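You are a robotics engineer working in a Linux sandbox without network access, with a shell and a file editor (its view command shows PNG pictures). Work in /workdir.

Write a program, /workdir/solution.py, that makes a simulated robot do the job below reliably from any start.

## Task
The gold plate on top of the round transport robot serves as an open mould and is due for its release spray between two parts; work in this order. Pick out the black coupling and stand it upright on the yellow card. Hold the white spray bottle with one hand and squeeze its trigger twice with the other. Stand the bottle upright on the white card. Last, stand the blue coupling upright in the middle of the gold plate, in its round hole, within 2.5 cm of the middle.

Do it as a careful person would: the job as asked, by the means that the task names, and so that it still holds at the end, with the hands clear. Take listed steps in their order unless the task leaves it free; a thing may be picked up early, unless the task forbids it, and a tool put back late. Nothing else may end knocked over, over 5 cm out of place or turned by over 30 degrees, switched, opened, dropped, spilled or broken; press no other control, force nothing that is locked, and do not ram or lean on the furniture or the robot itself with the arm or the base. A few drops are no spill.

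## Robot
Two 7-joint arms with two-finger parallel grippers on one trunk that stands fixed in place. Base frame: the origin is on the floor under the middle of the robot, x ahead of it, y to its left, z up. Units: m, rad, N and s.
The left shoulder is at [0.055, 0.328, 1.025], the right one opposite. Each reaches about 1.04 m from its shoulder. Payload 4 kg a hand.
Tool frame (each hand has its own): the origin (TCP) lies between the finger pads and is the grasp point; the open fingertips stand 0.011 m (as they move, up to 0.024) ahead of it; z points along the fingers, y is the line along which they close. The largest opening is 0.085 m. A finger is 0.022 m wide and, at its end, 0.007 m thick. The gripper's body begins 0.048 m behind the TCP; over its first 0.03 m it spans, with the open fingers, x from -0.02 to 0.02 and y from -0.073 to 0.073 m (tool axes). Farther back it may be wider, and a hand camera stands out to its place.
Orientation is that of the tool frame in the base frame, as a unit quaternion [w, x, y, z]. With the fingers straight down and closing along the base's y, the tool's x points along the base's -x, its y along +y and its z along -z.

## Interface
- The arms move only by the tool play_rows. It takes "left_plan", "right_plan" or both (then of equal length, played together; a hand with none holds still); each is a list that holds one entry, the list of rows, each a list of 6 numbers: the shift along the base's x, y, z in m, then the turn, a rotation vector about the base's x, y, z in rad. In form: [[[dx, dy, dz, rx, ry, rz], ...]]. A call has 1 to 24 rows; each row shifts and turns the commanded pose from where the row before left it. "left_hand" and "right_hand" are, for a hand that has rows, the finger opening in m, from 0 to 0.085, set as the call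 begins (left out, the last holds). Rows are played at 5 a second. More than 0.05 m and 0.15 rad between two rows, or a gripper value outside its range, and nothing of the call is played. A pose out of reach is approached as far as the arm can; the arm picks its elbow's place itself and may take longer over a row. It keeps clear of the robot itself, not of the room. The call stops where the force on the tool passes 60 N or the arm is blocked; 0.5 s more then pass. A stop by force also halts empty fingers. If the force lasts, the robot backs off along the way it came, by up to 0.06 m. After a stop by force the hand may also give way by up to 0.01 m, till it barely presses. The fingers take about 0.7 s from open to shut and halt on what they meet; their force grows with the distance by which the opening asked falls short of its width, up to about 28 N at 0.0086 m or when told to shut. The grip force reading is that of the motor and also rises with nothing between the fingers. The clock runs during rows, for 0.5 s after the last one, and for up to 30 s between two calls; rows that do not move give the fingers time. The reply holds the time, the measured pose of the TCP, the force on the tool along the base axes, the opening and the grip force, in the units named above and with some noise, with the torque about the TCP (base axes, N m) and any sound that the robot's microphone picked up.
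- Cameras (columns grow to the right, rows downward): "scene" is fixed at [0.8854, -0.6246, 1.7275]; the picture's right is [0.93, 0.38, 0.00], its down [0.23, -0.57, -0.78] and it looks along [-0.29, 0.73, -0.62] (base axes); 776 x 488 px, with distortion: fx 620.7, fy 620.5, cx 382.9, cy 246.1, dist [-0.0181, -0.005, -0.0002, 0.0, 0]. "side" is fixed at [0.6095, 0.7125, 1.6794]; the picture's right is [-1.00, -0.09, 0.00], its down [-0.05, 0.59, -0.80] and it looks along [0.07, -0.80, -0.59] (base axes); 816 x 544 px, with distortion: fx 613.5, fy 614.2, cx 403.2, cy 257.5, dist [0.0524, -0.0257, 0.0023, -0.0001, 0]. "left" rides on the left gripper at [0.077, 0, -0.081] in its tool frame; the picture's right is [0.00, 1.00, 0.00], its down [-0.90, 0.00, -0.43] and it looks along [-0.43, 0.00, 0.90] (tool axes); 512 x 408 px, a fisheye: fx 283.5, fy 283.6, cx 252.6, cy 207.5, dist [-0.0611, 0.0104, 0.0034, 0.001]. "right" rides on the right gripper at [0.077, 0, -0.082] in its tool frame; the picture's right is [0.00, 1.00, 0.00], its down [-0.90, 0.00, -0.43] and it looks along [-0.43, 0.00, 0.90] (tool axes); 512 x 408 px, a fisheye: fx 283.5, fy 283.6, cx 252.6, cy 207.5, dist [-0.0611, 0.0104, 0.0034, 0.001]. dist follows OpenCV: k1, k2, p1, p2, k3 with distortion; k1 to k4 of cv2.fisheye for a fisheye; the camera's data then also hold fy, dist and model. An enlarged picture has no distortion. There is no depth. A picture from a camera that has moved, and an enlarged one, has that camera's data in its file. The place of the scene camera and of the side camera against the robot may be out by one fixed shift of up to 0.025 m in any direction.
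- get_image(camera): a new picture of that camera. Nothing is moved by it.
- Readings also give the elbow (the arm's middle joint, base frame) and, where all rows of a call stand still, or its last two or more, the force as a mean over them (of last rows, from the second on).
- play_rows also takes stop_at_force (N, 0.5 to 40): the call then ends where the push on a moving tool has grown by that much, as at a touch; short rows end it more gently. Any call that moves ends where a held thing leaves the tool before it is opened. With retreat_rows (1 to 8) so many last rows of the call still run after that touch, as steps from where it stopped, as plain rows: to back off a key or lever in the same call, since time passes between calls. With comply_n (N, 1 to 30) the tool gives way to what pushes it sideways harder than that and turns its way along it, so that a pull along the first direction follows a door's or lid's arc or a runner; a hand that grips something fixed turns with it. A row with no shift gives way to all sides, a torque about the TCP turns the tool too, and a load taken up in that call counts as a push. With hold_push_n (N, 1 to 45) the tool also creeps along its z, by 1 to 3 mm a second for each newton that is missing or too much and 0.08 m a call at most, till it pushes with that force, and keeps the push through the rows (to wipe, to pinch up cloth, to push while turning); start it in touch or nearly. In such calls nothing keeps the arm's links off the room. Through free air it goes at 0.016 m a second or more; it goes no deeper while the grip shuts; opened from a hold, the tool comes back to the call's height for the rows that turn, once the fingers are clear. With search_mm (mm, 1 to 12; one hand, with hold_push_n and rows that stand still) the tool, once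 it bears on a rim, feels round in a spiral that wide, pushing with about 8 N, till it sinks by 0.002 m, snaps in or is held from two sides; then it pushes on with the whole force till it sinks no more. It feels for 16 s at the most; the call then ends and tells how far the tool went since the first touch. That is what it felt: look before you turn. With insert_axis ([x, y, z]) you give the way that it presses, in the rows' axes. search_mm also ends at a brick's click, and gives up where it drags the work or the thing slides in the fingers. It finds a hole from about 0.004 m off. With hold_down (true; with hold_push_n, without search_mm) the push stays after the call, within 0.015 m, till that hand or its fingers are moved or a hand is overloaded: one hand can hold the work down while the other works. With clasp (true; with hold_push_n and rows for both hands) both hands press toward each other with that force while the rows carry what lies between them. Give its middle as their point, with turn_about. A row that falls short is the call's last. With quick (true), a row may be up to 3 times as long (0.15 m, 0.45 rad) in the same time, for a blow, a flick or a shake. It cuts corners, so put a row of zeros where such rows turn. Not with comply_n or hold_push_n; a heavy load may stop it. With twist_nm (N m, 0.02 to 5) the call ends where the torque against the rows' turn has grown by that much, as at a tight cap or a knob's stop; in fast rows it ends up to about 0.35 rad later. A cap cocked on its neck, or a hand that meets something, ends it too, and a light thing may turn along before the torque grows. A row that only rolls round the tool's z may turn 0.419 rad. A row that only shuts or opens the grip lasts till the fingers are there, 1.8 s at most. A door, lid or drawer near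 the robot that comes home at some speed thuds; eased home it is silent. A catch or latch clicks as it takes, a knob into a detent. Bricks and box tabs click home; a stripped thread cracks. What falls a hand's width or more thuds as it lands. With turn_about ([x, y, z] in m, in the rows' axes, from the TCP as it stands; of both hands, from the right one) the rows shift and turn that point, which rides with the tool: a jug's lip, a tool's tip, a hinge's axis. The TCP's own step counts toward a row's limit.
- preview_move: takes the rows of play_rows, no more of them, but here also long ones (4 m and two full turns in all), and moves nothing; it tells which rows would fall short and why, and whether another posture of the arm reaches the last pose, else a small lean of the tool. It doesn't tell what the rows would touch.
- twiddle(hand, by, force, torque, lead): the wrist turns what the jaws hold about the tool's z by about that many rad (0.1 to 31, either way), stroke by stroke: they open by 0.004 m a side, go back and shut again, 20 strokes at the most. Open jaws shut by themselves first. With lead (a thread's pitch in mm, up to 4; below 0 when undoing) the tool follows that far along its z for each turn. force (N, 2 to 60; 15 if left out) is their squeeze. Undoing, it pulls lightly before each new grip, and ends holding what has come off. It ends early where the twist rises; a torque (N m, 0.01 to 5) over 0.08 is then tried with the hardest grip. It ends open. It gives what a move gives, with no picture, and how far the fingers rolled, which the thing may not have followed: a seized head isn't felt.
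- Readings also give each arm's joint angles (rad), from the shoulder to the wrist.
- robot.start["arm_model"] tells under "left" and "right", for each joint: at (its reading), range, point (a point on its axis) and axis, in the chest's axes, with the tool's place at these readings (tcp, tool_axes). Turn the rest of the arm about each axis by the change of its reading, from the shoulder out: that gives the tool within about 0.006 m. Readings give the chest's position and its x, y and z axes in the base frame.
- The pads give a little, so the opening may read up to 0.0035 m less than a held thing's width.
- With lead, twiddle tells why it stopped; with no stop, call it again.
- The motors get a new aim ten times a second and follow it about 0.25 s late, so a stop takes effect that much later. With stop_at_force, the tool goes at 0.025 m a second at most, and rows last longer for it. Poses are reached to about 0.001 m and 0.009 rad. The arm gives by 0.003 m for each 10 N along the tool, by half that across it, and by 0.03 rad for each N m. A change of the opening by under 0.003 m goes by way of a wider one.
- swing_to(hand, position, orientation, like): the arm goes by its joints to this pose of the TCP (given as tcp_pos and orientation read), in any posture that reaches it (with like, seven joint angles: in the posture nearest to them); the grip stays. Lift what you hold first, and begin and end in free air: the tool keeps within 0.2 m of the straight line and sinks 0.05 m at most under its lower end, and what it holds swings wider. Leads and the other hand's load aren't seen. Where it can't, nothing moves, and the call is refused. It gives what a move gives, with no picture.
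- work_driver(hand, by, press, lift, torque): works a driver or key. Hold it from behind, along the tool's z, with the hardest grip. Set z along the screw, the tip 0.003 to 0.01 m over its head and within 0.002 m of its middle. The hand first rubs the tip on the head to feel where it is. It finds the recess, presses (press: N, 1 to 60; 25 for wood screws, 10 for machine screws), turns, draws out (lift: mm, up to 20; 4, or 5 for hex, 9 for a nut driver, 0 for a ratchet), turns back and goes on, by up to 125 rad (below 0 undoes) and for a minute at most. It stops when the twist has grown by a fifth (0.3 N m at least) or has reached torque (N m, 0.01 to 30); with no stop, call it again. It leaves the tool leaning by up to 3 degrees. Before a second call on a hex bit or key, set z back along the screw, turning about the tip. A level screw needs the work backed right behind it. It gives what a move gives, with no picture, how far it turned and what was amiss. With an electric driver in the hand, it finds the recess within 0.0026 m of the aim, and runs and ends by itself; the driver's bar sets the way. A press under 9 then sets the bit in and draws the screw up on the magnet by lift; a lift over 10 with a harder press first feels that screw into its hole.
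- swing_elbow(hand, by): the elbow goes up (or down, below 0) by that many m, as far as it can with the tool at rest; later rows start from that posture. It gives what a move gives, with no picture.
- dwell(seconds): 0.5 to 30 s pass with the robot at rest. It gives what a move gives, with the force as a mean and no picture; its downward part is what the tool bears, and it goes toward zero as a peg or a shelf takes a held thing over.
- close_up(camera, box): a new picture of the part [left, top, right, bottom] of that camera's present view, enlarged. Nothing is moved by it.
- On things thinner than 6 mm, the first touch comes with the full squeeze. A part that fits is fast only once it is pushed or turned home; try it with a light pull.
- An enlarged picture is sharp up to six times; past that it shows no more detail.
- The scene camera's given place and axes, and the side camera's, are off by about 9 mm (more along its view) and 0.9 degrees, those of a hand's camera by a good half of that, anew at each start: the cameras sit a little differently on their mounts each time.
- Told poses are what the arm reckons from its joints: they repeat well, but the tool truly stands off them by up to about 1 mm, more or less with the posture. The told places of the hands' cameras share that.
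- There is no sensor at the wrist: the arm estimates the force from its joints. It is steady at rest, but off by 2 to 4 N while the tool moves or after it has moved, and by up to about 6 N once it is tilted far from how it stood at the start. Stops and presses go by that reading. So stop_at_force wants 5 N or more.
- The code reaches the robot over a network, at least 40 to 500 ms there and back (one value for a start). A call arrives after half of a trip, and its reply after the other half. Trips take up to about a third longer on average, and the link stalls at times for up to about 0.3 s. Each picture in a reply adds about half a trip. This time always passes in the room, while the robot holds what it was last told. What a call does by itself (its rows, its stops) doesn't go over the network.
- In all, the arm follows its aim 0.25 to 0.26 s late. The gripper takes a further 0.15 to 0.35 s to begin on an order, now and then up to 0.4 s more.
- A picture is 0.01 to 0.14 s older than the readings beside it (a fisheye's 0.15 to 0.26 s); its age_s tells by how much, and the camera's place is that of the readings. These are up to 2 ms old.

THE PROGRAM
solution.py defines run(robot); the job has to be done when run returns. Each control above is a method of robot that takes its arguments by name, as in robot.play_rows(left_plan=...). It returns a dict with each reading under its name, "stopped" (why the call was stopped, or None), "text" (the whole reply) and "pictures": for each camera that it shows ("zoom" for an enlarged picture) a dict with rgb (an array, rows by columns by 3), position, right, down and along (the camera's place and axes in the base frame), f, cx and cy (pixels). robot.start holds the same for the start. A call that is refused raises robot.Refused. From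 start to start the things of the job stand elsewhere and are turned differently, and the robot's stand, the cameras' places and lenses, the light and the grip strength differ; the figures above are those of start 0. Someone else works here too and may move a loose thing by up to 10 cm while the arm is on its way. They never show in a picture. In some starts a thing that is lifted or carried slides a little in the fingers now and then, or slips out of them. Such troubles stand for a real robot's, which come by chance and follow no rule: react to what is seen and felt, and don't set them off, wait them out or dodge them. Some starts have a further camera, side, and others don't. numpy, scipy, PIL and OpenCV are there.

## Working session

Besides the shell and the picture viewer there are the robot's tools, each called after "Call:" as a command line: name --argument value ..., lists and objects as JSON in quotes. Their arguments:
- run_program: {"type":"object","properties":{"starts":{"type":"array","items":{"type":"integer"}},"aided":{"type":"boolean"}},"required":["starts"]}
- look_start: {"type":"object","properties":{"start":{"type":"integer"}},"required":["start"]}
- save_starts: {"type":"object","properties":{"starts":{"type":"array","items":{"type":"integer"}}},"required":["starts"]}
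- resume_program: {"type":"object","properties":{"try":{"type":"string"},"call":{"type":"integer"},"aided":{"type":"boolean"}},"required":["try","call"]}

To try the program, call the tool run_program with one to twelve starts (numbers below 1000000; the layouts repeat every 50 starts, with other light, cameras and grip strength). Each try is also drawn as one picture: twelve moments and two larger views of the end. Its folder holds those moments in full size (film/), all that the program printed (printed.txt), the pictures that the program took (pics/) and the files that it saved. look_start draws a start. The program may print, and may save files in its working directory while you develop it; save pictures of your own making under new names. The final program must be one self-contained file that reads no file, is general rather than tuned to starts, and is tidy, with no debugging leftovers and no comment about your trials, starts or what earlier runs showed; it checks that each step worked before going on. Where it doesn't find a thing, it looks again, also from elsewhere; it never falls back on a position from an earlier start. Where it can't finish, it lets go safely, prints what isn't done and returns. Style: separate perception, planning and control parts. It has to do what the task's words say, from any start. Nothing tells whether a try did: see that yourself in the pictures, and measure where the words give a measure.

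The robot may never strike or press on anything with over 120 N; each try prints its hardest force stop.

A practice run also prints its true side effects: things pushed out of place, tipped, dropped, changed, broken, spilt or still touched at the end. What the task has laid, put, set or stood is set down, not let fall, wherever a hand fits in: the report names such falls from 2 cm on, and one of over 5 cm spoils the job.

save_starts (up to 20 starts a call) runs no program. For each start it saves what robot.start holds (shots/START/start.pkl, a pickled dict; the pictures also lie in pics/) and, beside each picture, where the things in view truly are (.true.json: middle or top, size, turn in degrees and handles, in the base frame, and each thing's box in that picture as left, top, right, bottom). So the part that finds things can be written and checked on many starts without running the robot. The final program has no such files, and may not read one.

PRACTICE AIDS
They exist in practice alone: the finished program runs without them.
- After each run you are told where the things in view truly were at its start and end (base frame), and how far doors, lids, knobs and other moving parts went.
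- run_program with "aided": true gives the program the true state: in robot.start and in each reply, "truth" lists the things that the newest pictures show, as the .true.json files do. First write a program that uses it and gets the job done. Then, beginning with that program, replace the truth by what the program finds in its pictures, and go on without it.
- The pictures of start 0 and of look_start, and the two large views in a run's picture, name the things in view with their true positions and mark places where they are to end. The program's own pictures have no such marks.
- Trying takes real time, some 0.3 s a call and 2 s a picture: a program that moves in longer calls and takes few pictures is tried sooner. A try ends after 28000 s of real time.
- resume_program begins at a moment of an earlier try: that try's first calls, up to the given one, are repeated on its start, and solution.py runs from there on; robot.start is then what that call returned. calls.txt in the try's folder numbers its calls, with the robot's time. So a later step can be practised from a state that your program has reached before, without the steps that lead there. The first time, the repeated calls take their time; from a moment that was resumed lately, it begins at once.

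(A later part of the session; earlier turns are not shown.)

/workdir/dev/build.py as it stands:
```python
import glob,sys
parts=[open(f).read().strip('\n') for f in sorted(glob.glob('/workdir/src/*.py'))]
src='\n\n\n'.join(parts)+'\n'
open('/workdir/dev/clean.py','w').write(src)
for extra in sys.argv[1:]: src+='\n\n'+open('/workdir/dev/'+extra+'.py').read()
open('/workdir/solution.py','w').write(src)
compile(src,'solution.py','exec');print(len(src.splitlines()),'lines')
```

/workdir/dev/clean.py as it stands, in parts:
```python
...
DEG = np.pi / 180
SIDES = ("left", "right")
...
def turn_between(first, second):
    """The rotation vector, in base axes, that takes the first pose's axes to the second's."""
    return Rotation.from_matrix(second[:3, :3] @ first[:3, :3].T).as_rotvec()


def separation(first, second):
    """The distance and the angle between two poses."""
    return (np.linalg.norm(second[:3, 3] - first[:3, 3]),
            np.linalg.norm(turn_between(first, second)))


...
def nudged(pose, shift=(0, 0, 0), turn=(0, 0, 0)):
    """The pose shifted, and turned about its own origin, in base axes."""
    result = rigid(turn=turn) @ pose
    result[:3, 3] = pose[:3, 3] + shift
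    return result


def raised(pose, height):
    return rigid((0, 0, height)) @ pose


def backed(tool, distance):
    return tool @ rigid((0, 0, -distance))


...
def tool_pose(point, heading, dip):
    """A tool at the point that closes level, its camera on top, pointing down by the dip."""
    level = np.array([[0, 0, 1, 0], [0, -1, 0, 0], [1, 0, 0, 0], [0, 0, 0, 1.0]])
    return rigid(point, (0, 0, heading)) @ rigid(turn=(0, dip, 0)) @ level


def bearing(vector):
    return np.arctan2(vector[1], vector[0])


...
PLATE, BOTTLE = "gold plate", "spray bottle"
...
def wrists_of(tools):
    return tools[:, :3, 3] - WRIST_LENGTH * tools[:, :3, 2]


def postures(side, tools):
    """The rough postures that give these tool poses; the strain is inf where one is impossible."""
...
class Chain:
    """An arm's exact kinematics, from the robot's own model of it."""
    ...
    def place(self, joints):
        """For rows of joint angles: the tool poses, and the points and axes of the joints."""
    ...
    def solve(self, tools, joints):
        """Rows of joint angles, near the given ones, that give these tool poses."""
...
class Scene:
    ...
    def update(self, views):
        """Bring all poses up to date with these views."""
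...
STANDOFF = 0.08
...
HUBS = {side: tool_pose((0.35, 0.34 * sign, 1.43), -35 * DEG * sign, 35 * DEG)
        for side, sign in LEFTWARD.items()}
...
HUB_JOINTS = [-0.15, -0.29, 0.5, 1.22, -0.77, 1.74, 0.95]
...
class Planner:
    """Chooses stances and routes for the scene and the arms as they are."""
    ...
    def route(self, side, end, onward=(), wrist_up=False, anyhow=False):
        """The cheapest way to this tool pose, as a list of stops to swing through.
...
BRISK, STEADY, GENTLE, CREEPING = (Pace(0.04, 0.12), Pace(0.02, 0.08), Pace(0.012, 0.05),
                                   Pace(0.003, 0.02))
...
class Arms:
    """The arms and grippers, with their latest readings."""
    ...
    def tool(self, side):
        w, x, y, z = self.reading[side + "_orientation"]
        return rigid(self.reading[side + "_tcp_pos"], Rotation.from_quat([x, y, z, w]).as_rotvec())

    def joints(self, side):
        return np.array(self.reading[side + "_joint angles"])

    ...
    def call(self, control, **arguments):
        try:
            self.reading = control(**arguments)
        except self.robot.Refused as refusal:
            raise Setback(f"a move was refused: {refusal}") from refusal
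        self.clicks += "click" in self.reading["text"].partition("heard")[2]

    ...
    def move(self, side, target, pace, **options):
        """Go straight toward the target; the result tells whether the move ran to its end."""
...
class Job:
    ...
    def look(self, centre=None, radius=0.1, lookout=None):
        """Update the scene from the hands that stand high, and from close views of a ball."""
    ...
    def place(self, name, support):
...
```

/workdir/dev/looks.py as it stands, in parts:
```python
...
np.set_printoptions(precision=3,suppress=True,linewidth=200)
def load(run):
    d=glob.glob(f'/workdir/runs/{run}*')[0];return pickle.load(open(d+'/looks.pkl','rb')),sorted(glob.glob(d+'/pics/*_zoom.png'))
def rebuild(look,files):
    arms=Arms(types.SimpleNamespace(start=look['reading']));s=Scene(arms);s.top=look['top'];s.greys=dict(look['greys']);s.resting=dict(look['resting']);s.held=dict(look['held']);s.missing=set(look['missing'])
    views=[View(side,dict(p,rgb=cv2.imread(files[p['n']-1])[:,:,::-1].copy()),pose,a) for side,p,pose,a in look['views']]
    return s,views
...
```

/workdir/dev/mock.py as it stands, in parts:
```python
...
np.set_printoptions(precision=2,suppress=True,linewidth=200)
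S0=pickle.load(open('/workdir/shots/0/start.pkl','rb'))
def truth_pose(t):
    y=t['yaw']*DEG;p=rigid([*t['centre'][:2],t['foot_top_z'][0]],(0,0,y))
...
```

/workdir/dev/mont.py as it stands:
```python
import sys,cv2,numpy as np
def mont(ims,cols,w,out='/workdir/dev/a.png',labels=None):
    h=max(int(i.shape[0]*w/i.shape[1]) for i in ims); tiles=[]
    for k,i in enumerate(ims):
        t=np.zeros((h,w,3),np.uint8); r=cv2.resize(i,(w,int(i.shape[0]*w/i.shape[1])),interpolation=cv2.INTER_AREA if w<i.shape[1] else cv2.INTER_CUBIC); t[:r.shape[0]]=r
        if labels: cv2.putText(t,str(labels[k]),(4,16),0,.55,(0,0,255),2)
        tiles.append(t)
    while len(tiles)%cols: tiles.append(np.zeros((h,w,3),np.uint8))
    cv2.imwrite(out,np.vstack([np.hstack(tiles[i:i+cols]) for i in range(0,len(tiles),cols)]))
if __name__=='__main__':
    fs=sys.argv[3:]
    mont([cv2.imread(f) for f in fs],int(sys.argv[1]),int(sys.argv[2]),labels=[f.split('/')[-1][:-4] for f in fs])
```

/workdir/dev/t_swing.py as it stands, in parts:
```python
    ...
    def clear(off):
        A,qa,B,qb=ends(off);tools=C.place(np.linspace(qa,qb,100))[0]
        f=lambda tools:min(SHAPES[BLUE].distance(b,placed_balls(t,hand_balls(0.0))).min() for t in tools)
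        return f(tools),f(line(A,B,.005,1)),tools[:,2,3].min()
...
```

```bash
cd /workdir && python3 - <<'E'
s=open('dev/looks.py').read()
s=s.replace("arms=Arms(types.SimpleNamespace(start=look['reading']))","arms=Arms(types.SimpleNamespace(start={**S0,**look['reading']}))").replace("def load(run):","S0=pickle.load(open('/workdir/shots/0/start.pkl','rb'))\ndef load(run):")
open('dev/looks.py','w').write(s)
E
cat > dev/r1.py <<'E'
import sys;sys.argv=['x'];__name__='x'
exec(open('/workdir/dev/looks.py').read())
L,F=load('020_start5')
for k in (15,26):
    s,views=rebuild(L[k],F);s.update(views);P=Planner(s,s.arms)
    pick,park=P.pick(BOTTLE,P.aiming);side=pick.hold.side
    way=P.route(side,backed(pick.tool,STANDOFF),onward=[pick.tool],wrist_up=True)
    q0=s.arms.joints(side);print(k,q0,s.arms.joints('left'))
    for st in way:
        tools,pts,_=s.arms.chains[side].place(np.linspace(q0,st.joints,12));p=tools[:,:3,3]
        print(st.tool[:3,3],st.joints,'dev',cdist(p,np.linspace(p[0],p[-1])).min(axis=1).max(),'sink',min(p[0,2],p[-1,2])-p[:,2].min(),st.strain)
        print(np.c_[p,pts[:,3],wrists_of(tools)][::2]);q0=st.joints;break
E
python3 dev/r1.py; python3 -c "
import pickle;s=pickle.load(open('/workdir/shots/0/start.pkl','rb'));print(s['arm_model']['right']['range'],s['arm_model']['left']['range'])"
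```

```text
15 [ 0.23  -0.365  0.613  1.223 -0.576  1.621  0.813] [-0.276 -0.265  0.45   1.218 -0.834  1.778  0.991]
[0.482 0.02  1.509] [ 0.422 -0.126 -0.008  1.483 -1.178  0.514  1.125] dev 0.034225345605944014 sink 0.0 0.027286376297250215
[[ 0.35  -0.34   1.43  -0.081 -0.37   1.419  0.142 -0.487  1.607]
 [ 0.4   -0.268  1.457 -0.064 -0.37   1.425  0.188 -0.445  1.598]
 [ 0.435 -0.194  1.481 -0.046 -0.369  1.43   0.226 -0.399  1.584]
 [ 0.457 -0.124  1.5   -0.029 -0.367  1.434  0.256 -0.35   1.566]
 [ 0.471 -0.06   1.511 -0.012 -0.364  1.438  0.276 -0.299  1.545]
 [ 0.479 -0.004  1.513  0.006 -0.359  1.441  0.288 -0.248  1.522]]
26 [ 0.223 -0.36   0.613  1.218 -0.578  1.628  0.812] [-0.279 -0.264  0.443  1.211 -0.833  1.782  0.988]
[ 0.251 -0.061  1.4  ] [ 0.545 -0.637 -0.012  1.781 -0.565  0.843  0.47 ] dev 0.039442192871874726 sink 0.0 0.07061403123171317
[[ 0.35  -0.341  1.43  -0.08  -0.368  1.42   0.143 -0.487  1.608]
 [ 0.355 -0.288  1.431 -0.097 -0.382  1.412  0.15  -0.456  1.592]
 [ 0.349 -0.233  1.43  -0.112 -0.397  1.403  0.15  -0.422  1.574]
 [ 0.333 -0.179  1.425 -0.126 -0.415  1.393  0.142 -0.386  1.554]
 [ 0.306 -0.128  1.418 -0.138 -0.433  1.381  0.126 -0.352  1.532]
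 [ 0.271 -0.082  1.407 -0.147 -0.454  1.369  0.102 -0.321  1.507]]
[[-3.05433, 3.05433], [-2.19911, 2.19911], [-3.05433, 3.05433], [0.03491, 2.53073], [-3.05433, 3.05433], [-2.04204, 2.04204], [-3.05433, 3.05433]] [[-3.05433, 3.05433], [-2.19911, 2.19911], [-3.05433, 3.05433], [0.03491, 2.53073], [-3.05433, 3.05433], [-2.04204, 2.04204], [-3.05433, 3.05433]]
```

```bash
cd /workdir && cat > dev/t_ref.py <<'E'
def run(robot):
    np.set_printoptions(precision=2,suppress=True)
    a=Arms(robot)
    def swing(h,T,q,tag=''):
        t0=a.reading['time'];x,y,z,w=Rotation.from_matrix(T[:3,:3]).as_quat().tolist()
        try: a.call(robot.swing_to,hand=h,position=T[:3,3].tolist(),orientation=[w,x,y,z],**({} if q is None else dict(like=list(map(float,q)))))
        except Setback as e: print(tag,'REFUSED',str(e)[20:]);return False
        print(tag,'T%.1f'%(a.reading['time']-t0),a.joints(h),'' if q is None else 'qerr%.2f'%np.abs(q-a.joints(h)).max());return True
    def to(h,q,tag='',like=True): q=np.array(q);return swing(h,a.chains[h].place(q[None])[0][0],q if like else None,tag)
    for h in SIDES:
        a.move(h,raised(a.tool(h),.1),BRISK,**{h+'_hand':.043});swing(h,HUBS[h],np.array(HUB_JOINTS))
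    h='right';q0=np.array([0.23,-0.365,0.613,1.223,-0.576,1.621,0.813])
    for qa in ([0.422,-0.126,-0.008,1.483,-1.178,0.514,1.125],[0.545,-0.637,-0.012,1.781,-0.565,0.843,0.47]):
        qa=np.array(qa);print('--')
        to(h,q0,'hub')
        if to(h,qa,'exact'): continue
        if to(h,qa,'again'): continue
        T=a.chains[h].place(qa[None])[0][0]
        for d in ((.002,0,0),(0,.005,0),(0,0,-.02)):
            if swing(h,nudged(T,d),qa,f'nudge{d}'): to(h,q0,'hub')
        if to(h,qa,'nolike',False): to(h,q0,'hub')
        to(h,(q0+qa)/2,'half');to(h,qa,'rest');to(h,q0,'back');to(h,qa,'once more')
E
python3 dev/build.py t_ref
```

```text
1821 lines
```

Call:
run_program --starts '[5]' --aided true

```text
start 5: the program ran to its end; ended at 36 s after 27 calls; force stops 0; side effects: none; picture: runs/021_start5/film.png
truly, at the start (base frame, m): black coupling middle [0.724, 0.065, 1.075], turned -45.0 degrees; index card middle [0.477, 0.007, 1.041], turned 46.0 degrees; spray bottle middle [0.822, -0.195, 1.175], turned -52.0 degrees; spray bottle trigger middle [0.799, -0.166, 1.265], turned to -0.0 degrees (shut 0.0, open 20.0); index card middle [0.61, -0.081, 1.041], turned -43.0 degrees; blue coupling middle [0.742, 0.291, 1.067], turned -29.0 degrees; large tool plate middle [0.72, 0.074, 1.07], turned -65.0 degrees
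truly, at the end (base frame, m): black coupling middle [0.724, 0.065, 1.075], turned -45.0 degrees; index card middle [0.477, 0.007, 1.041], turned 46.0 degrees; spray bottle middle [0.822, -0.195, 1.175], turned -52.0 degrees; spray bottle trigger middle [0.799, -0.166, 1.265], turned to -0.0 degrees (shut 0.0, open 20.0); index card middle [0.61, -0.081, 1.041], turned -43.0 degrees; blue coupling middle [0.742, 0.291, 1.067], turned -29.0 degrees; large tool plate middle [0.72, 0.074, 1.07], turned -65.0 degrees
truly, parts that move: spray bottle trigger turns from 0 (shut) to 20 (open) degrees: -0 at the start, -0 to -0 on the way, -0 at the end
 T6.6 [-0.15 -0.29  0.5   1.22 -0.78  1.74  0.95] qerr0.01
 T6.2 [-0.12 -0.29  0.51  1.22 -0.76  1.73  0.94] qerr0.03
--
hub T1.7 [ 0.23 -0.36  0.61  1.22 -0.57  1.62  0.81] qerr0.01
exact REFUSED it found no way there; nothing moved
again REFUSED it found no way there; nothing moved
nudge(0.002, 0, 0) REFUSED it found no way there; nothing moved
nudge(0, 0.005, 0) REFUSED it found no way there; nothing moved
nudge(0, 0, -0.02) REFUSED it found no way there; nothing moved
nolike REFUSED it found no way there; nothing moved
half T2.6 [ 0.36 -0.25  0.32  1.36 -0.86  1.05  0.96] qerr0.04
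rest REFUSED it found no way there; nothing moved
back T2.4 [ 0.24 -0.37  0.61  1.23 -0.57  1.62  0.81] qerr0.01
once more REFUSED it found no way there; nothing moved
--
hub T0.8 [ 0.24 -0.37  0.61  1.22 -0.57  1.62  0.81] qerr0.01
exact REFUSED it found no way there; nothing moved
again REFUSED it found no way there; nothing moved
nudge(0.002, 0, 0) REFUSED it found no way there; nothing moved
nudge(0, 0.005, 0) REFUSED it found no way there; nothing moved
nudge(0, 0, -0.02) T3.3 [ 0.61 -0.66 -0.01  1.85 -0.52  0.77  0.44] qerr0.07
hub T3.2 [ 0.25 -0.37  0.62  1.22 -0.56  1.62  0.81] qerr0.02
nolike REFUSED it found no way there; nothing moved
half T1.9 [ 0.39 -0.5   0.3   1.51 -0.57  1.23  0.64] qerr0.01
rest T1.9 [ 0.55 -0.64 -0.02  1.78 -0.56  0.84  0.46] qerr0.01
back T2.9 [ 0.25 -0.37  0.61  1.22 -0.56  1.62  0.8 ] qerr0.02
once more REFUSED it found no way there; nothing moved
```

```bash
cd /workdir && ls runs/021_start5/film; python3 dev/mont.py 2 620 shots/5/pics/000_scene.png shots/0/pics/000_scene.png shots/0/pics/000_side.png shots/7/pics/000_scene.png
```

```text
00_0s.png
01_8s.png
02_8s.png
03_16s.png
04_16s.png
05_22s.png
06_22s.png
07_30s.png
08_30s.png
09_36s.png
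10_36s.png
11_36s.png
```

View /workdir/dev/a.png

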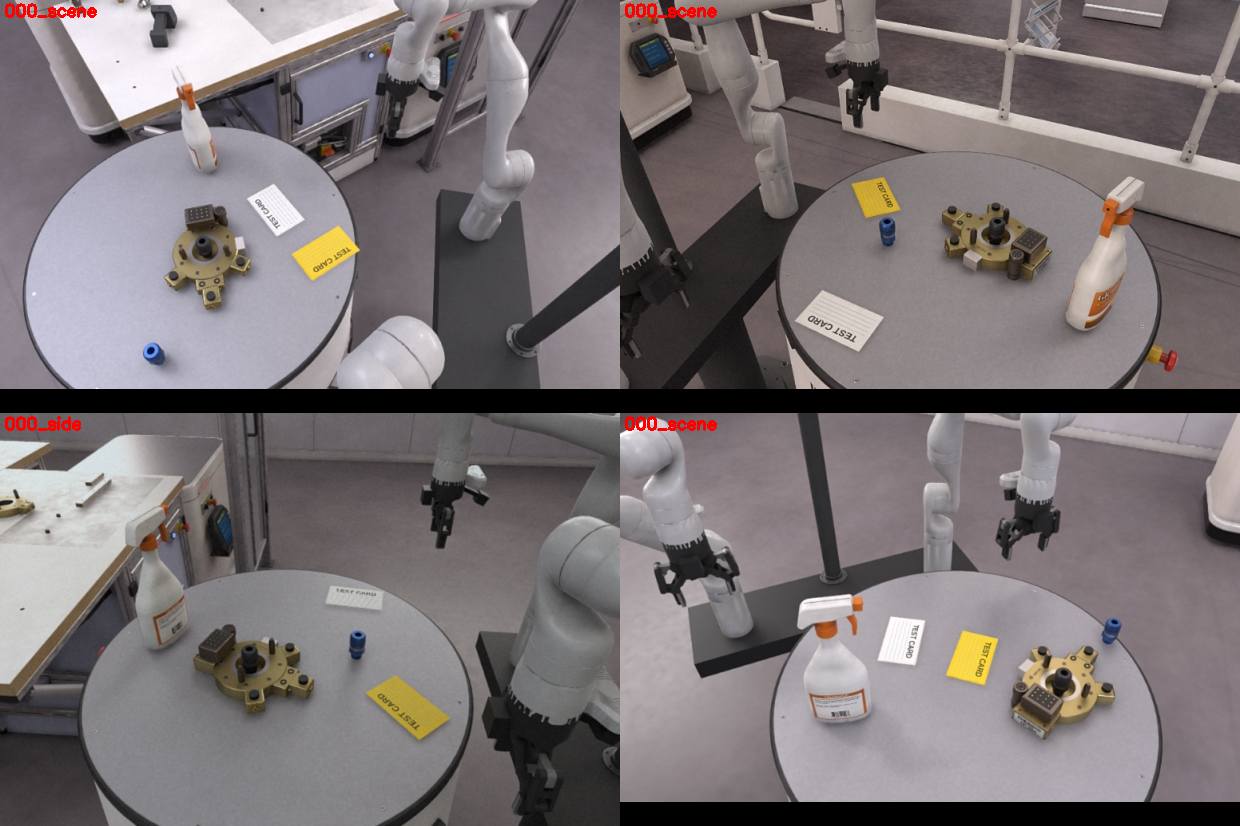

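```bash
cd /workdir && cat > dev/t_ref.py <<'E'
def run(robot):
    import pickle
    np.set_printoptions(precision=2,suppress=True)
    a=Arms(robot);rec=[]
    def swing(h,T,q):
        t0=a.reading['time'];q0=a.joints(h);x,y,z,w=Rotation.from_matrix(T[:3,:3]).as_quat().tolist()
        try: a.call(robot.swing_to,hand=h,position=T[:3,3].tolist(),orientation=[w,x,y,z],like=list(map(float,q)));ok=True
        except Setback as e: ok=False
        rec.append((ok,q0,q,a.joints(h),a.reading['time']-t0));return ok
    for h in SIDES:
        a.move(h,raised(a.tool(h),.1),BRISK,**{h+'_hand':.043});swing(h,HUBS[h],np.array(HUB_JOINTS))
    h='right';C=a.chains[h];rng=np.random.default_rng(0);rec.clear()
    for qa in ([0.23,-0.365,0.613,1.223,-0.576,1.621,0.813],[0.422,-0.126,-0.008,1.483,-1.178,0.514,1.125],[0.545,-0.637,-0.012,1.781,-0.565,0.843,0.47]):
        qa=np.array(qa);print(swing(h,C.place(qa[None])[0][0],qa))
    while len(rec)<130:
        T=tool_pose(rng.uniform((.25,-.4,1.38),(.6,.08,1.55)),rng.uniform(-40,70)*DEG,rng.uniform(0,40)*DEG)
        P=postures(h,T[None]);k=P.strains[:,0].argmin()
        if P.strains[k,0]>1.5: continue
        q=C.solve(T[None],P.joints[k])[0]
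        p=C.place(np.linspace(a.joints(h),q,30))[0][:,:3,3]
        if cdist(p,np.linspace(p[0],p[-1])).min(axis=1).max()>.15 or p[:,2].min()<min(p[0,2],p[-1,2])-.03 or np.abs(q-a.joints(h)).max()>1.5: continue
        swing(h,T,q)
    pickle.dump(rec,open('rec.pkl','wb'));print(sum(not r[0] for r in rec),'refused')
E
python3 dev/build.py t_ref
```

```text
1822 lines
```

Call:
run_program --starts '[5,1]' --aided true

```text
start 5: the program ran to its end; ended at 359 s after 134 calls; force stops 0; side effects: none; picture: runs/022_start5/film.png
truly, at the start (base frame, m): black coupling middle [0.724, 0.065, 1.075], turned -45.0 degrees; index card middle [0.477, 0.007, 1.041], turned 46.0 degrees; spray bottle middle [0.822, -0.195, 1.175], turned -52.0 degrees; spray bottle trigger middle [0.799, -0.166, 1.265], turned to -0.0 degrees (shut 0.0, open 20.0); index card middle [0.61, -0.081, 1.041], turned -43.0 degrees; blue coupling middle [0.742, 0.291, 1.067], turned -29.0 degrees; large tool plate middle [0.72, 0.074, 1.07], turned -65.0 degrees
truly, at the end (base frame, m): black coupling middle [0.724, 0.065, 1.075], turned -45.0 degrees; index card middle [0.477, 0.007, 1.041], turned 46.0 degrees; spray bottle middle [0.822, -0.195, 1.175], turned -52.0 degrees; spray bottle trigger middle [0.799, -0.166, 1.265], turned to -0.0 degrees (shut 0.0, open 20.0); index card middle [0.61, -0.081, 1.041], turned -43.0 degrees; blue coupling middle [0.742, 0.291, 1.067], turned -29.0 degrees; large tool plate middle [0.72, 0.074, 1.07], turned -65.0 degrees
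truly, parts that move: spray bottle trigger turns from 0 (shut) to 20 (open) degrees: -0 at the start, -0 to -0 on the way, -0 at the end
True
False
False
16 refused

start 1: the program ran to its end; ended at 395 s after 134 calls; force stops 0; side effects: none; picture: runs/022_start1/film.png
truly, at the start (base frame, m): black coupling middle [0.754, 0.02, 1.075], turned -45.0 degrees; index card middle [0.535, 0.187, 1.041], turned 146.0 degrees; spray bottle middle [0.655, -0.139, 1.175], turned 123.0 degrees; spray bottle trigger middle [0.676, -0.169, 1.265], turned to -0.0 degrees (shut 0.0, open 20.0); index card middle [0.523, -0.078, 1.041], turned -96.0 degrees; blue coupling middle [0.659, 0.334, 1.067], turned -171.0 degrees; large tool plate middle [0.75, 0.028, 1.07], turned -65.0 degrees
truly, at the end (base frame, m): black coupling middle [0.754, 0.02, 1.075], turned -45.0 degrees; index card middle [0.535, 0.187, 1.041], turned 146.0 degrees; spray bottle middle [0.655, -0.139, 1.175], turned 123.0 degrees; spray bottle trigger middle [0.676, -0.169, 1.265], turned to -0.0 degrees (shut 0.0, open 20.0); index card middle [0.523, -0.078, 1.041], turned -96.0 degrees; blue coupling middle [0.659, 0.334, 1.067], turned -171.0 degrees; large tool plate middle [0.75, 0.028, 1.07], turned -65.0 degrees
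truly, parts that move: spray bottle trigger turns from 0 (shut) to 20 (open) degrees: -0 at the start, -0 to -0 on the way, -0 at the end
True
False
False
16 refused
```

```bash
cd /workdir && cat > dev/r2.py <<'E'
import sys;sys.argv=['x'];__name__='x'
exec(open('/workdir/dev/looks.py').read())
np.set_printoptions(precision=2,suppress=True,linewidth=220)
C=Chain(S0['arm_model']['right'],S0['chest position'])
A=pickle.load(open('runs/022_start5/rec.pkl','rb'));B=pickle.load(open('runs/022_start1/rec.pkl','rb'))
print('same',[a[0] for a in A]==[b[0] for b in B])
def d(r):
    T=C.place(np.array([r[1],r[2]]))[0];z=T[1,:3,2]
    return f"{r[1]} -> {r[2]} {T[1,:3,3]} h{bearing(z)/DEG:.0f} d{-np.arcsin(z[2])/DEG:.0f} dist{separation(*T)[0]:.2f} ang{separation(*T)[1]:.2f}"
for r in A:
    if not r[0]: print('X',d(r))
print()
for r in A:
    if r[0] and np.abs(r[3]-r[2]).max()>.1: print('q',d(r),r[3])
print(np.percentile([np.abs(r[3]-r[2]).max() for r in A if r[0]],[25,50,75,90,100]))
E
python3 dev/r2.py
```

```text
same True
X [ 0.24 -0.37  0.61  1.23 -0.57  1.61  0.81] -> [ 0.42 -0.13 -0.01  1.48 -1.18  0.51  1.12] [0.48 0.02 1.51] h52 d-0 dist0.39 ang0.67
X [ 0.24 -0.37  0.61  1.23 -0.57  1.61  0.81] -> [ 0.55 -0.64 -0.01  1.78 -0.56  0.84  0.47] [ 0.25 -0.06  1.4 ] h56 d18 dist0.30 ang0.46
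X [ 1.14  0.27  0.01  0.66  0.99  1.49 -0.82] -> [ 1.07 -0.6  -0.18  1.78  1.42  1.6  -1.18] [ 0.33 -0.36  1.47] h-19 d3 dist0.41 ang0.49
X [ 0.04 -0.03  0.17  1.03 -0.54  1.21  0.52] -> [-0.43 -0.71  0.14  2.06 -1.43  1.41  1.35] [ 0.28 -0.14  1.41] h49 d1 dist0.30 ang0.63
X [ 1.29 -0.26 -0.26  1.1   0.78  1.54 -0.7 ] -> [ 0.84 -0.15 -0.01  1.42  1.44  1.57 -1.27] [ 0.46 -0.34  1.49] h-39 d7 dist0.36 ang1.30
X [-0.29  0.    0.07  0.99 -0.67  1.34  0.65] -> [-0.32 -0.47  0.    1.84 -1.34  0.8   1.26] [ 0.45 -0.23  1.46] h26 d1 dist0.13 ang0.52
X [ 0.21  0.13 -0.    1.1  -0.87  0.97  0.87] -> [ 0.22 -0.52 -0.19  1.94 -1.29  0.4   1.17] [ 0.36 -0.04  1.43] h44 d1 dist0.22 ang0.35
X [ 0.93  0.12 -0.06  0.89  0.56  1.36 -0.58] -> [ 1.87  0.34  0.67  0.89  0.91  1.7  -1.19] [0.36 0.04 1.41] h-11 d26 dist0.12 ang0.53
X [-0.22 -0.17  0.02  1.21 -0.23  1.15  0.24] -> [ 0.1  -0.08 -1.33  0.97  0.64  1.58 -0.76] [0.25 0.03 1.44] h28 d37 dist0.48 ang0.48
X [ 0.87 -0.31 -0.27  1.23  1.    1.56 -0.88] -> [ 1.09 -0.17 -0.01  1.55  1.28  0.67 -1.23] [0.44 0.02 1.49] h27 d1 dist0.26 ang0.65
X [ 1.29 -0.15 -0.02  1.09  0.3   1.35 -0.31] -> [ 0.82 -0.1  -0.01  1.38  1.16  0.93 -1.09] [ 0.54 -0.14  1.49] h-0 d8 dist0.35 ang1.06
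X [ 0.9   0.1  -0.04  0.83  0.93  1.28 -0.73] -> [ 1.52  0.03 -0.01  1.21  1.11  1.65 -1.23] [ 0.35 -0.01  1.41] h2 d26 dist0.24 ang0.17
X [ 0.86 -0.04 -0.02  1.13  0.81  1.62 -0.97] -> [ 0.39 -0.42 -0.01  1.69  0.82  0.66 -0.79] [ 0.48 -0.3   1.45] h-4 d10 dist0.11 ang0.57
X [ 0.65 -0.26 -0.02  1.14 -0.36  1.44  0.36] -> [-0.19 -0.41  0.66  1.43 -1.08  1.62  1.12] [ 0.32 -0.36  1.48] h34 d13 dist0.34 ang0.71
X [ 0.78  0.17 -0.02  1.    0.83  1.35 -0.92] -> [ 0.2  -0.12 -1.14  1.16  1.28  1.7  -1.13] [ 0.35 -0.14  1.52] h-13 d12 dist0.25 ang0.35
X [ 0.59 -0.15 -0.04  0.99  1.    1.5  -0.73] -> [ 1.32 -0.7  -0.01  2.09  1.49  1.41 -1.39] [ 0.37 -0.31  1.39] h-4 d3 dist0.18 ang0.52

q [-1.   -0.49  0.02  1.86 -1.33  1.49  1.35] -> [ 0.36  0.04 -0.    1.16 -0.86  1.04  0.85] [0.47 0.05 1.45] h65 d20 dist0.36 ang0.73 [ 0.23  0.04 -0.14  1.16 -0.85  1.03  0.84]
q [ 0.23  0.04 -0.14  1.16 -0.85  1.03  0.84] -> [-0.18 -0.06 -0.    0.93 -1.16  1.58  0.83] [ 0.4  -0.1   1.55] h64 d18 dist0.19 ang0.03 [-0.03 -0.07  0.13  0.94 -1.13  1.56  0.82]
q [-0.27  0.29 -0.04  0.72 -1.29  1.61  1.  ] -> [-0.6   0.03  0.    1.33 -1.4   1.27  1.32] [ 0.57 -0.33  1.48] h37 d5 dist0.19 ang0.60 [-0.5   0.03  0.1   1.34 -1.41  1.27  1.32]
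q [-0.36  0.11 -0.07  0.94 -0.96  1.51  0.93] -> [ 0.6   0.   -0.01  1.03  0.13  0.79 -0.11] [ 0.54 -0.03  1.53] h29 d14 dist0.20 ang0.43 [ 0.38  0.01 -0.23  1.03  0.14  0.79 -0.12]
q [ 0.83 -0.21 -0.04  1.03  0.39  1.33 -0.33] -> [ 1.11 -0.09 -0.01  1.24  1.05  1.6  -1.1 ] [ 0.43 -0.18  1.43] h-15 d28 dist0.11 ang0.68 [ 0.99 -0.09 -0.1   1.24  1.03  1.59 -1.1 ]
q [ 0.18 -0.16  0.01  1.42 -0.67  0.81  0.68] -> [-0.14 -0.03 -0.    1.03 -0.54  1.21  0.52] [ 0.55 -0.25  1.47] h25 d29 dist0.15 ang0.29 [ 0.04 -0.03  0.17  1.03 -0.54  1.21  0.52]
q [-0.34 -0.14  0.05  1.15 -0.52  1.01  0.47] -> [ 0.52 -0.04 -0.01  1.22 -0.61  0.57  0.56] [0.5  0.04 1.54] h48 d5 dist0.43 ang0.82 [ 0.32 -0.04 -0.19  1.2  -0.62  0.58  0.56]
q [ 1.7  -0.49 -0.21  1.76  1.25  1.46 -1.25] -> [ 1.37 -0.   -0.01  1.03  1.06  1.29 -0.89] [0.39 0.03 1.53] h19 d15 dist0.21 ang0.20 [ 1.52 -0.01  0.14  1.04  1.07  1.29 -0.89]
q [-0.29  0.    0.07  0.99 -0.67  1.34  0.65] -> [-0.57 -0.32  0.53  1.67 -1.35  1.58  1.39] [ 0.37 -0.4   1.46] h27 d4 dist0.20 ang0.48 [-1.19 -0.25  0.15  1.66 -1.5   1.82  1.42]
q [-0.46  0.09  0.01  1.31 -1.22  1.68  1.43] -> [-0.62  0.02  0.    0.96 -1.07  1.72  0.97] [ 0.47 -0.29  1.47] h45 d28 dist0.11 ang0.39 [-0.52  0.01  0.1   0.96 -1.07  1.72  0.97]
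q [ 1.29 -0.15 -0.02  1.09  0.3   1.35 -0.31] -> [ 0.46 -0.01 -0.01  0.9   0.98  1.54 -0.79] [ 0.49 -0.4   1.51] h-39 d25 dist0.51 ang1.62 [ 0.71 -0.02  0.24  0.92  0.98  1.54 -0.79]
q [ 1.17  0.28 -0.01  0.87  1.07  1.36 -1.03] -> [ 1.79 -0.25 -0.01  1.77  1.52  1.43 -1.51] [ 0.3  -0.01  1.44] h22 d2 dist0.22 ang0.48 [ 1.69 -0.25 -0.08  1.77  1.51  1.39 -1.51]
q [ 0.86 -0.04 -0.02  1.13  0.81  1.62 -0.97] -> [ 1.01 -0.03 -0.01  1.65  1.43  1.28 -1.58] [ 0.51 -0.15  1.38] h-16 d8 dist0.08 ang0.54 [ 0.89 -0.02 -0.12  1.65  1.44  1.28 -1.59]
[0.01 0.03 0.06 0.1  0.63]
```

```bash
cd /workdir && cat > dev/r3.py <<'E'
import sys;sys.argv=['x'];__name__='x'
exec(open('/workdir/dev/looks.py').read())
np.set_printoptions(precision=3,suppress=True,linewidth=220)
C=Chain(S0['arm_model']['right'],S0['chest position'])
A=pickle.load(open('runs/022_start5/rec.pkl','rb'))
def feats(r):
    q=np.linspace(r[1],r[2],30);T,P,X=C.place(q);p=T[:,:3,3];w=wrists_of(T);e=P[:,3];f={}
    for n,v in (('tcp',p),('wrist',w),('elbow',e)):
        f[n+'dev']=cdist(v,np.linspace(v[0],v[-1])).min(axis=1).max();f[n+'sink']=min(v[0,2],v[-1,2])-v[:,2].min();f[n+'rise']=v[:,2].max()-max(v[0,2],v[-1,2])
        for k,c in enumerate('xyz'): f[n+c+'end']=v[-1,k];f[n+c+'d']=v[-1,k]-v[0,k];f[n+c+'min']=v[:,k].min();f[n+c+'max']=v[:,k].max()
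    for k in range(7): f[f'q{k+1}']=q[-1,k];f[f'dq{k+1}']=q[-1,k]-q[0,k];f[f'aq{k+1}']=abs(q[-1,k]);f[f'adq{k+1}']=abs(q[-1,k]-q[0,k])
    f['maxdq']=np.abs(q[-1]-q[0]).max();f['dist'],f['ang']=separation(T[0],T[-1]);f['dip']=-T[-1,2,2];f['ddip']=T[0,2,2]-T[-1,2,2]
    f['maxdip']=(-T[:,2,2]).max();f['mindip']=(-T[:,2,2]).min()
    sl=[T[0]]+[nudged(T[0],(0,0,0),turn_between(T[0],T[-1])*k/29) for k in range(1,30)]
    f['angdev']=max(separation(a,b)[1] for a,b in zip(sl,T))
    return f
F=[feats(r) for r in A];y=np.array([not r[0] for r in A])
from scipy.stats import rankdata
res=[]
for k in F[0]:
    v=np.array([f[k] for f in F]);rk=rankdata(v);auc=(rk[y].mean()-(y.sum()+1)/2)/(~y).sum();res.append((abs(auc-.5),k,auc,np.percentile(v[y],[0,50,100]),np.percentile(v[~y],[0,10,50,90,100])))
for r in sorted(res,key=lambda r:-r[0])[:10]: print(r[1],round(r[2],2),r[3],r[4])
E
python3 dev/r3.py
```

```text
ddip 0.15 [-0.568 -0.337  0.152] [-0.489 -0.299 -0.013  0.299  0.604]
wristzd 0.16 [-0.25  -0.101  0.026] [-0.197 -0.107  0.006  0.107  0.165]
dq4 0.8 [-0.236  0.346  1.115] [-0.892 -0.542  0.018  0.52   0.894]
wristxmin 0.21 [0.02  0.073 0.178] [-0.017  0.072  0.15   0.279  0.34 ]
wristxend 0.23 [0.033 0.089 0.29 ] [-0.016  0.093  0.217  0.334  0.437]
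tcpxmin 0.23 [0.251 0.349 0.45 ] [0.25  0.261 0.393 0.512 0.563]
dip 0.23 [-0.     0.13   0.608] [0.032 0.098 0.339 0.566 0.641]
wristzend 0.24 [1.401 1.505 1.625] [1.415 1.484 1.567 1.634 1.659]
q4 0.73 [0.887 1.517 2.094] [0.641 0.894 1.239 1.623 1.945]
aq4 0.73 [0.887 1.517 2.094] [0.641 0.894 1.239 1.623 1.945]
```

```bash
cd /workdir && ls runs | tr '\n' ' '; echo; grep -l -i 'click' runs/*/printed.txt runs/*/log.txt 2>/dev/null | head -20; for f in $(grep -l -i 'click' runs/00*/printed.txt runs/01[0-4]*/printed.txt 2>/dev/null); do echo "== $f"; grep -i -B3 -A2 'click' $f | cut -c1-190 | head -24; done | head -110
```

```text
003_start8 004_start8 005_start22 005_start38 005_start8 006_start0 006_start1 006_start10 006_start11 006_start13 006_start2 006_start3 006_start4 006_start5 006_start6 006_start7 006_start9 007_start23 008_start27 009_start27 010_start27 011_start27 012_start127 012_start177 012_start77 013_start0 014_start0 015_start0 015_start1 015_start2 015_start5 016_start0 017_start0 018_start0 019_start1 020_start0 020_start1 020_start2 020_start5 021_start5 022_start1 022_start5 
runs/009_start27/printed.txt
runs/013_start0/printed.txt
runs/014_start0/printed.txt
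runs/015_start0/printed.txt
runs/015_start1/printed.txt
runs/015_start2/printed.txt
runs/015_start5/printed.txt
runs/020_start0/printed.txt
runs/020_start1/printed.txt
runs/020_start2/printed.txt
runs/020_start5/printed.txt
runs/015_start1/log.txt
runs/015_start2/log.txt
runs/020_start0/log.txt
runs/020_start1/log.txt
runs/020_start2/log.txt
runs/020_start5/log.txt
== runs/009_start27/printed.txt
pinch z 0.198
None (np.float64(0.0005763716488995374), np.float64(0.0025260386640093314))
 ask 0.06 gap 0.0614 f 3.3 [-2.2, -0.5, 2.7] ['left_mean force', 'right_mean force', "left joints allow a turn about the tool's z of"] []           tcp in bottle [-4. -1. 91.] dip 0.6 yaw 0.
 ask 0.055 gap 0.0585 f 6.6 [-3.6, 0.3, 2.5] ['left_mean force', 'right_mean force', "left joints allow a turn about the tool's z of", 'stopped in row 1 (left hand)'] ['heard: clicktime: 37.
 ask 0.05 gap 0.0525 f 8.4 [-5.8, 0.2, 1.6] ['left_mean force', 'right_mean force', "left joints allow a turn about the tool's z of"] ['heard: clicktime: 40.1']           tcp in bottle [-5. 
 ask 0.045 gap 0.0481 f 10.9 [-5.4, -0.3, 2.0] ['left_mean force', 'right_mean force', "left joints allow a turn about the tool's z of"] []           tcp in bottle [-4.  1. 96.] dip 0.7 yaw 
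 ask 0.04 gap 0.0477 f 24.6 [-5.4, 1.2, -0.2] ['left_mean force', 'right_mean force', "left joints allow a turn about the tool's z of"] []           tcp in bottle [-4.  1. 96.] dip 0.8 yaw 0
--
pinch z 0.208
None (np.float64(0.0008785095468707898), np.float64(0.007198955777849619))
 ask 0.06 gap 0.0625 f 6.9 [-2.5, -1.5, 2.0] ['left_mean force', 'right_mean force', "left joints allow a turn about the tool's z of"] []           tcp in bottle [-4.  0. 97.] dip 1.6 yaw 0.
 ask 0.055 gap 0.0585 f 10.2 [-3.4, -2.2, 3.0] ['left_mean force', 'right_mean force', "left joints allow a turn about the tool's z of"] ['heard: clicktime: 54.0']           tcp in bottle [-
 ask 0.05 gap 0.0544 f 15.7 [-5.5, -2.3, 4.0] ['left_mean force', 'right_mean force', "left joints allow a turn about the tool's z of"] []           tcp in bottle [-5.  1. 97.] dip 1.6 yaw 0
 ask 0.045 gap 0.0536 f 22.3 [-6.3, 0.9, 1.5] ['left_mean force', 'right_mean force', "left joints allow a turn about the tool's z of"] []           tcp in bottle [-4. -0. 97.] dip 1.9 yaw 0
--
pinch z 0.219
None (np.float64(0.005638712094860539), np.float64(0.00861167294452084))
 ask 0.06 gap 0.0625 f 7.0 [-3.9, 2.3, -5.4] ['left_mean force', 'right_mean force', "left joints allow a turn about the tool's z of"] []           tcp in bottle [-4. -0. 96.] dip -0.1 yaw 0
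 ask 0.055 gap 0.0577 f 10.5 [-4.8, 3.1, -13.2] ['left_mean force', 'right_mean force', "left joints allow a turn about the tool's z of"] ['heard: clicktime: 69.5']           tcp in bottle [
 ask 0.05 gap 0.0551 f 17.3 [-4.4, 3.3, -14.5] ['left_mean force', 'right_mean force', "left joints allow a turn about the tool's z of"] []           tcp in bottle [-5.  1. 97.] dip 0.3 yaw 
 ask 0.045 gap 0.054 f 21.4 [-6.5, 3.8, -13.2] ['left_mean force', 'right_mean force', "left joints allow a turn about the tool's z of"] []           tcp in bottle [-4. -0. 96.] dip 0.8 yaw 
== runs/013_start0/printed.txt
Setback: the left arm fell short.
Setback: the left arm fell short.
Setback: the left arm fell short.
undone ['stand the black coupling on the yellow card', 'squeeze the trigger twice', 'stand the spray bottle on the white card', 'stand the blue coupling on the gold plate'] regrasps 0 clicks
== runs/014_start0/printed.txt
Setback: no clear way for the right arm.
Setback: no clear way for the right arm.
Setback: no clear way for the right arm.
undone ['stand the black coupling on the yellow card', 'squeeze the trigger twice', 'stand the spray bottle on the white card', 'stand the blue coupling on the gold plate'] regrasps 0 clicks
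```

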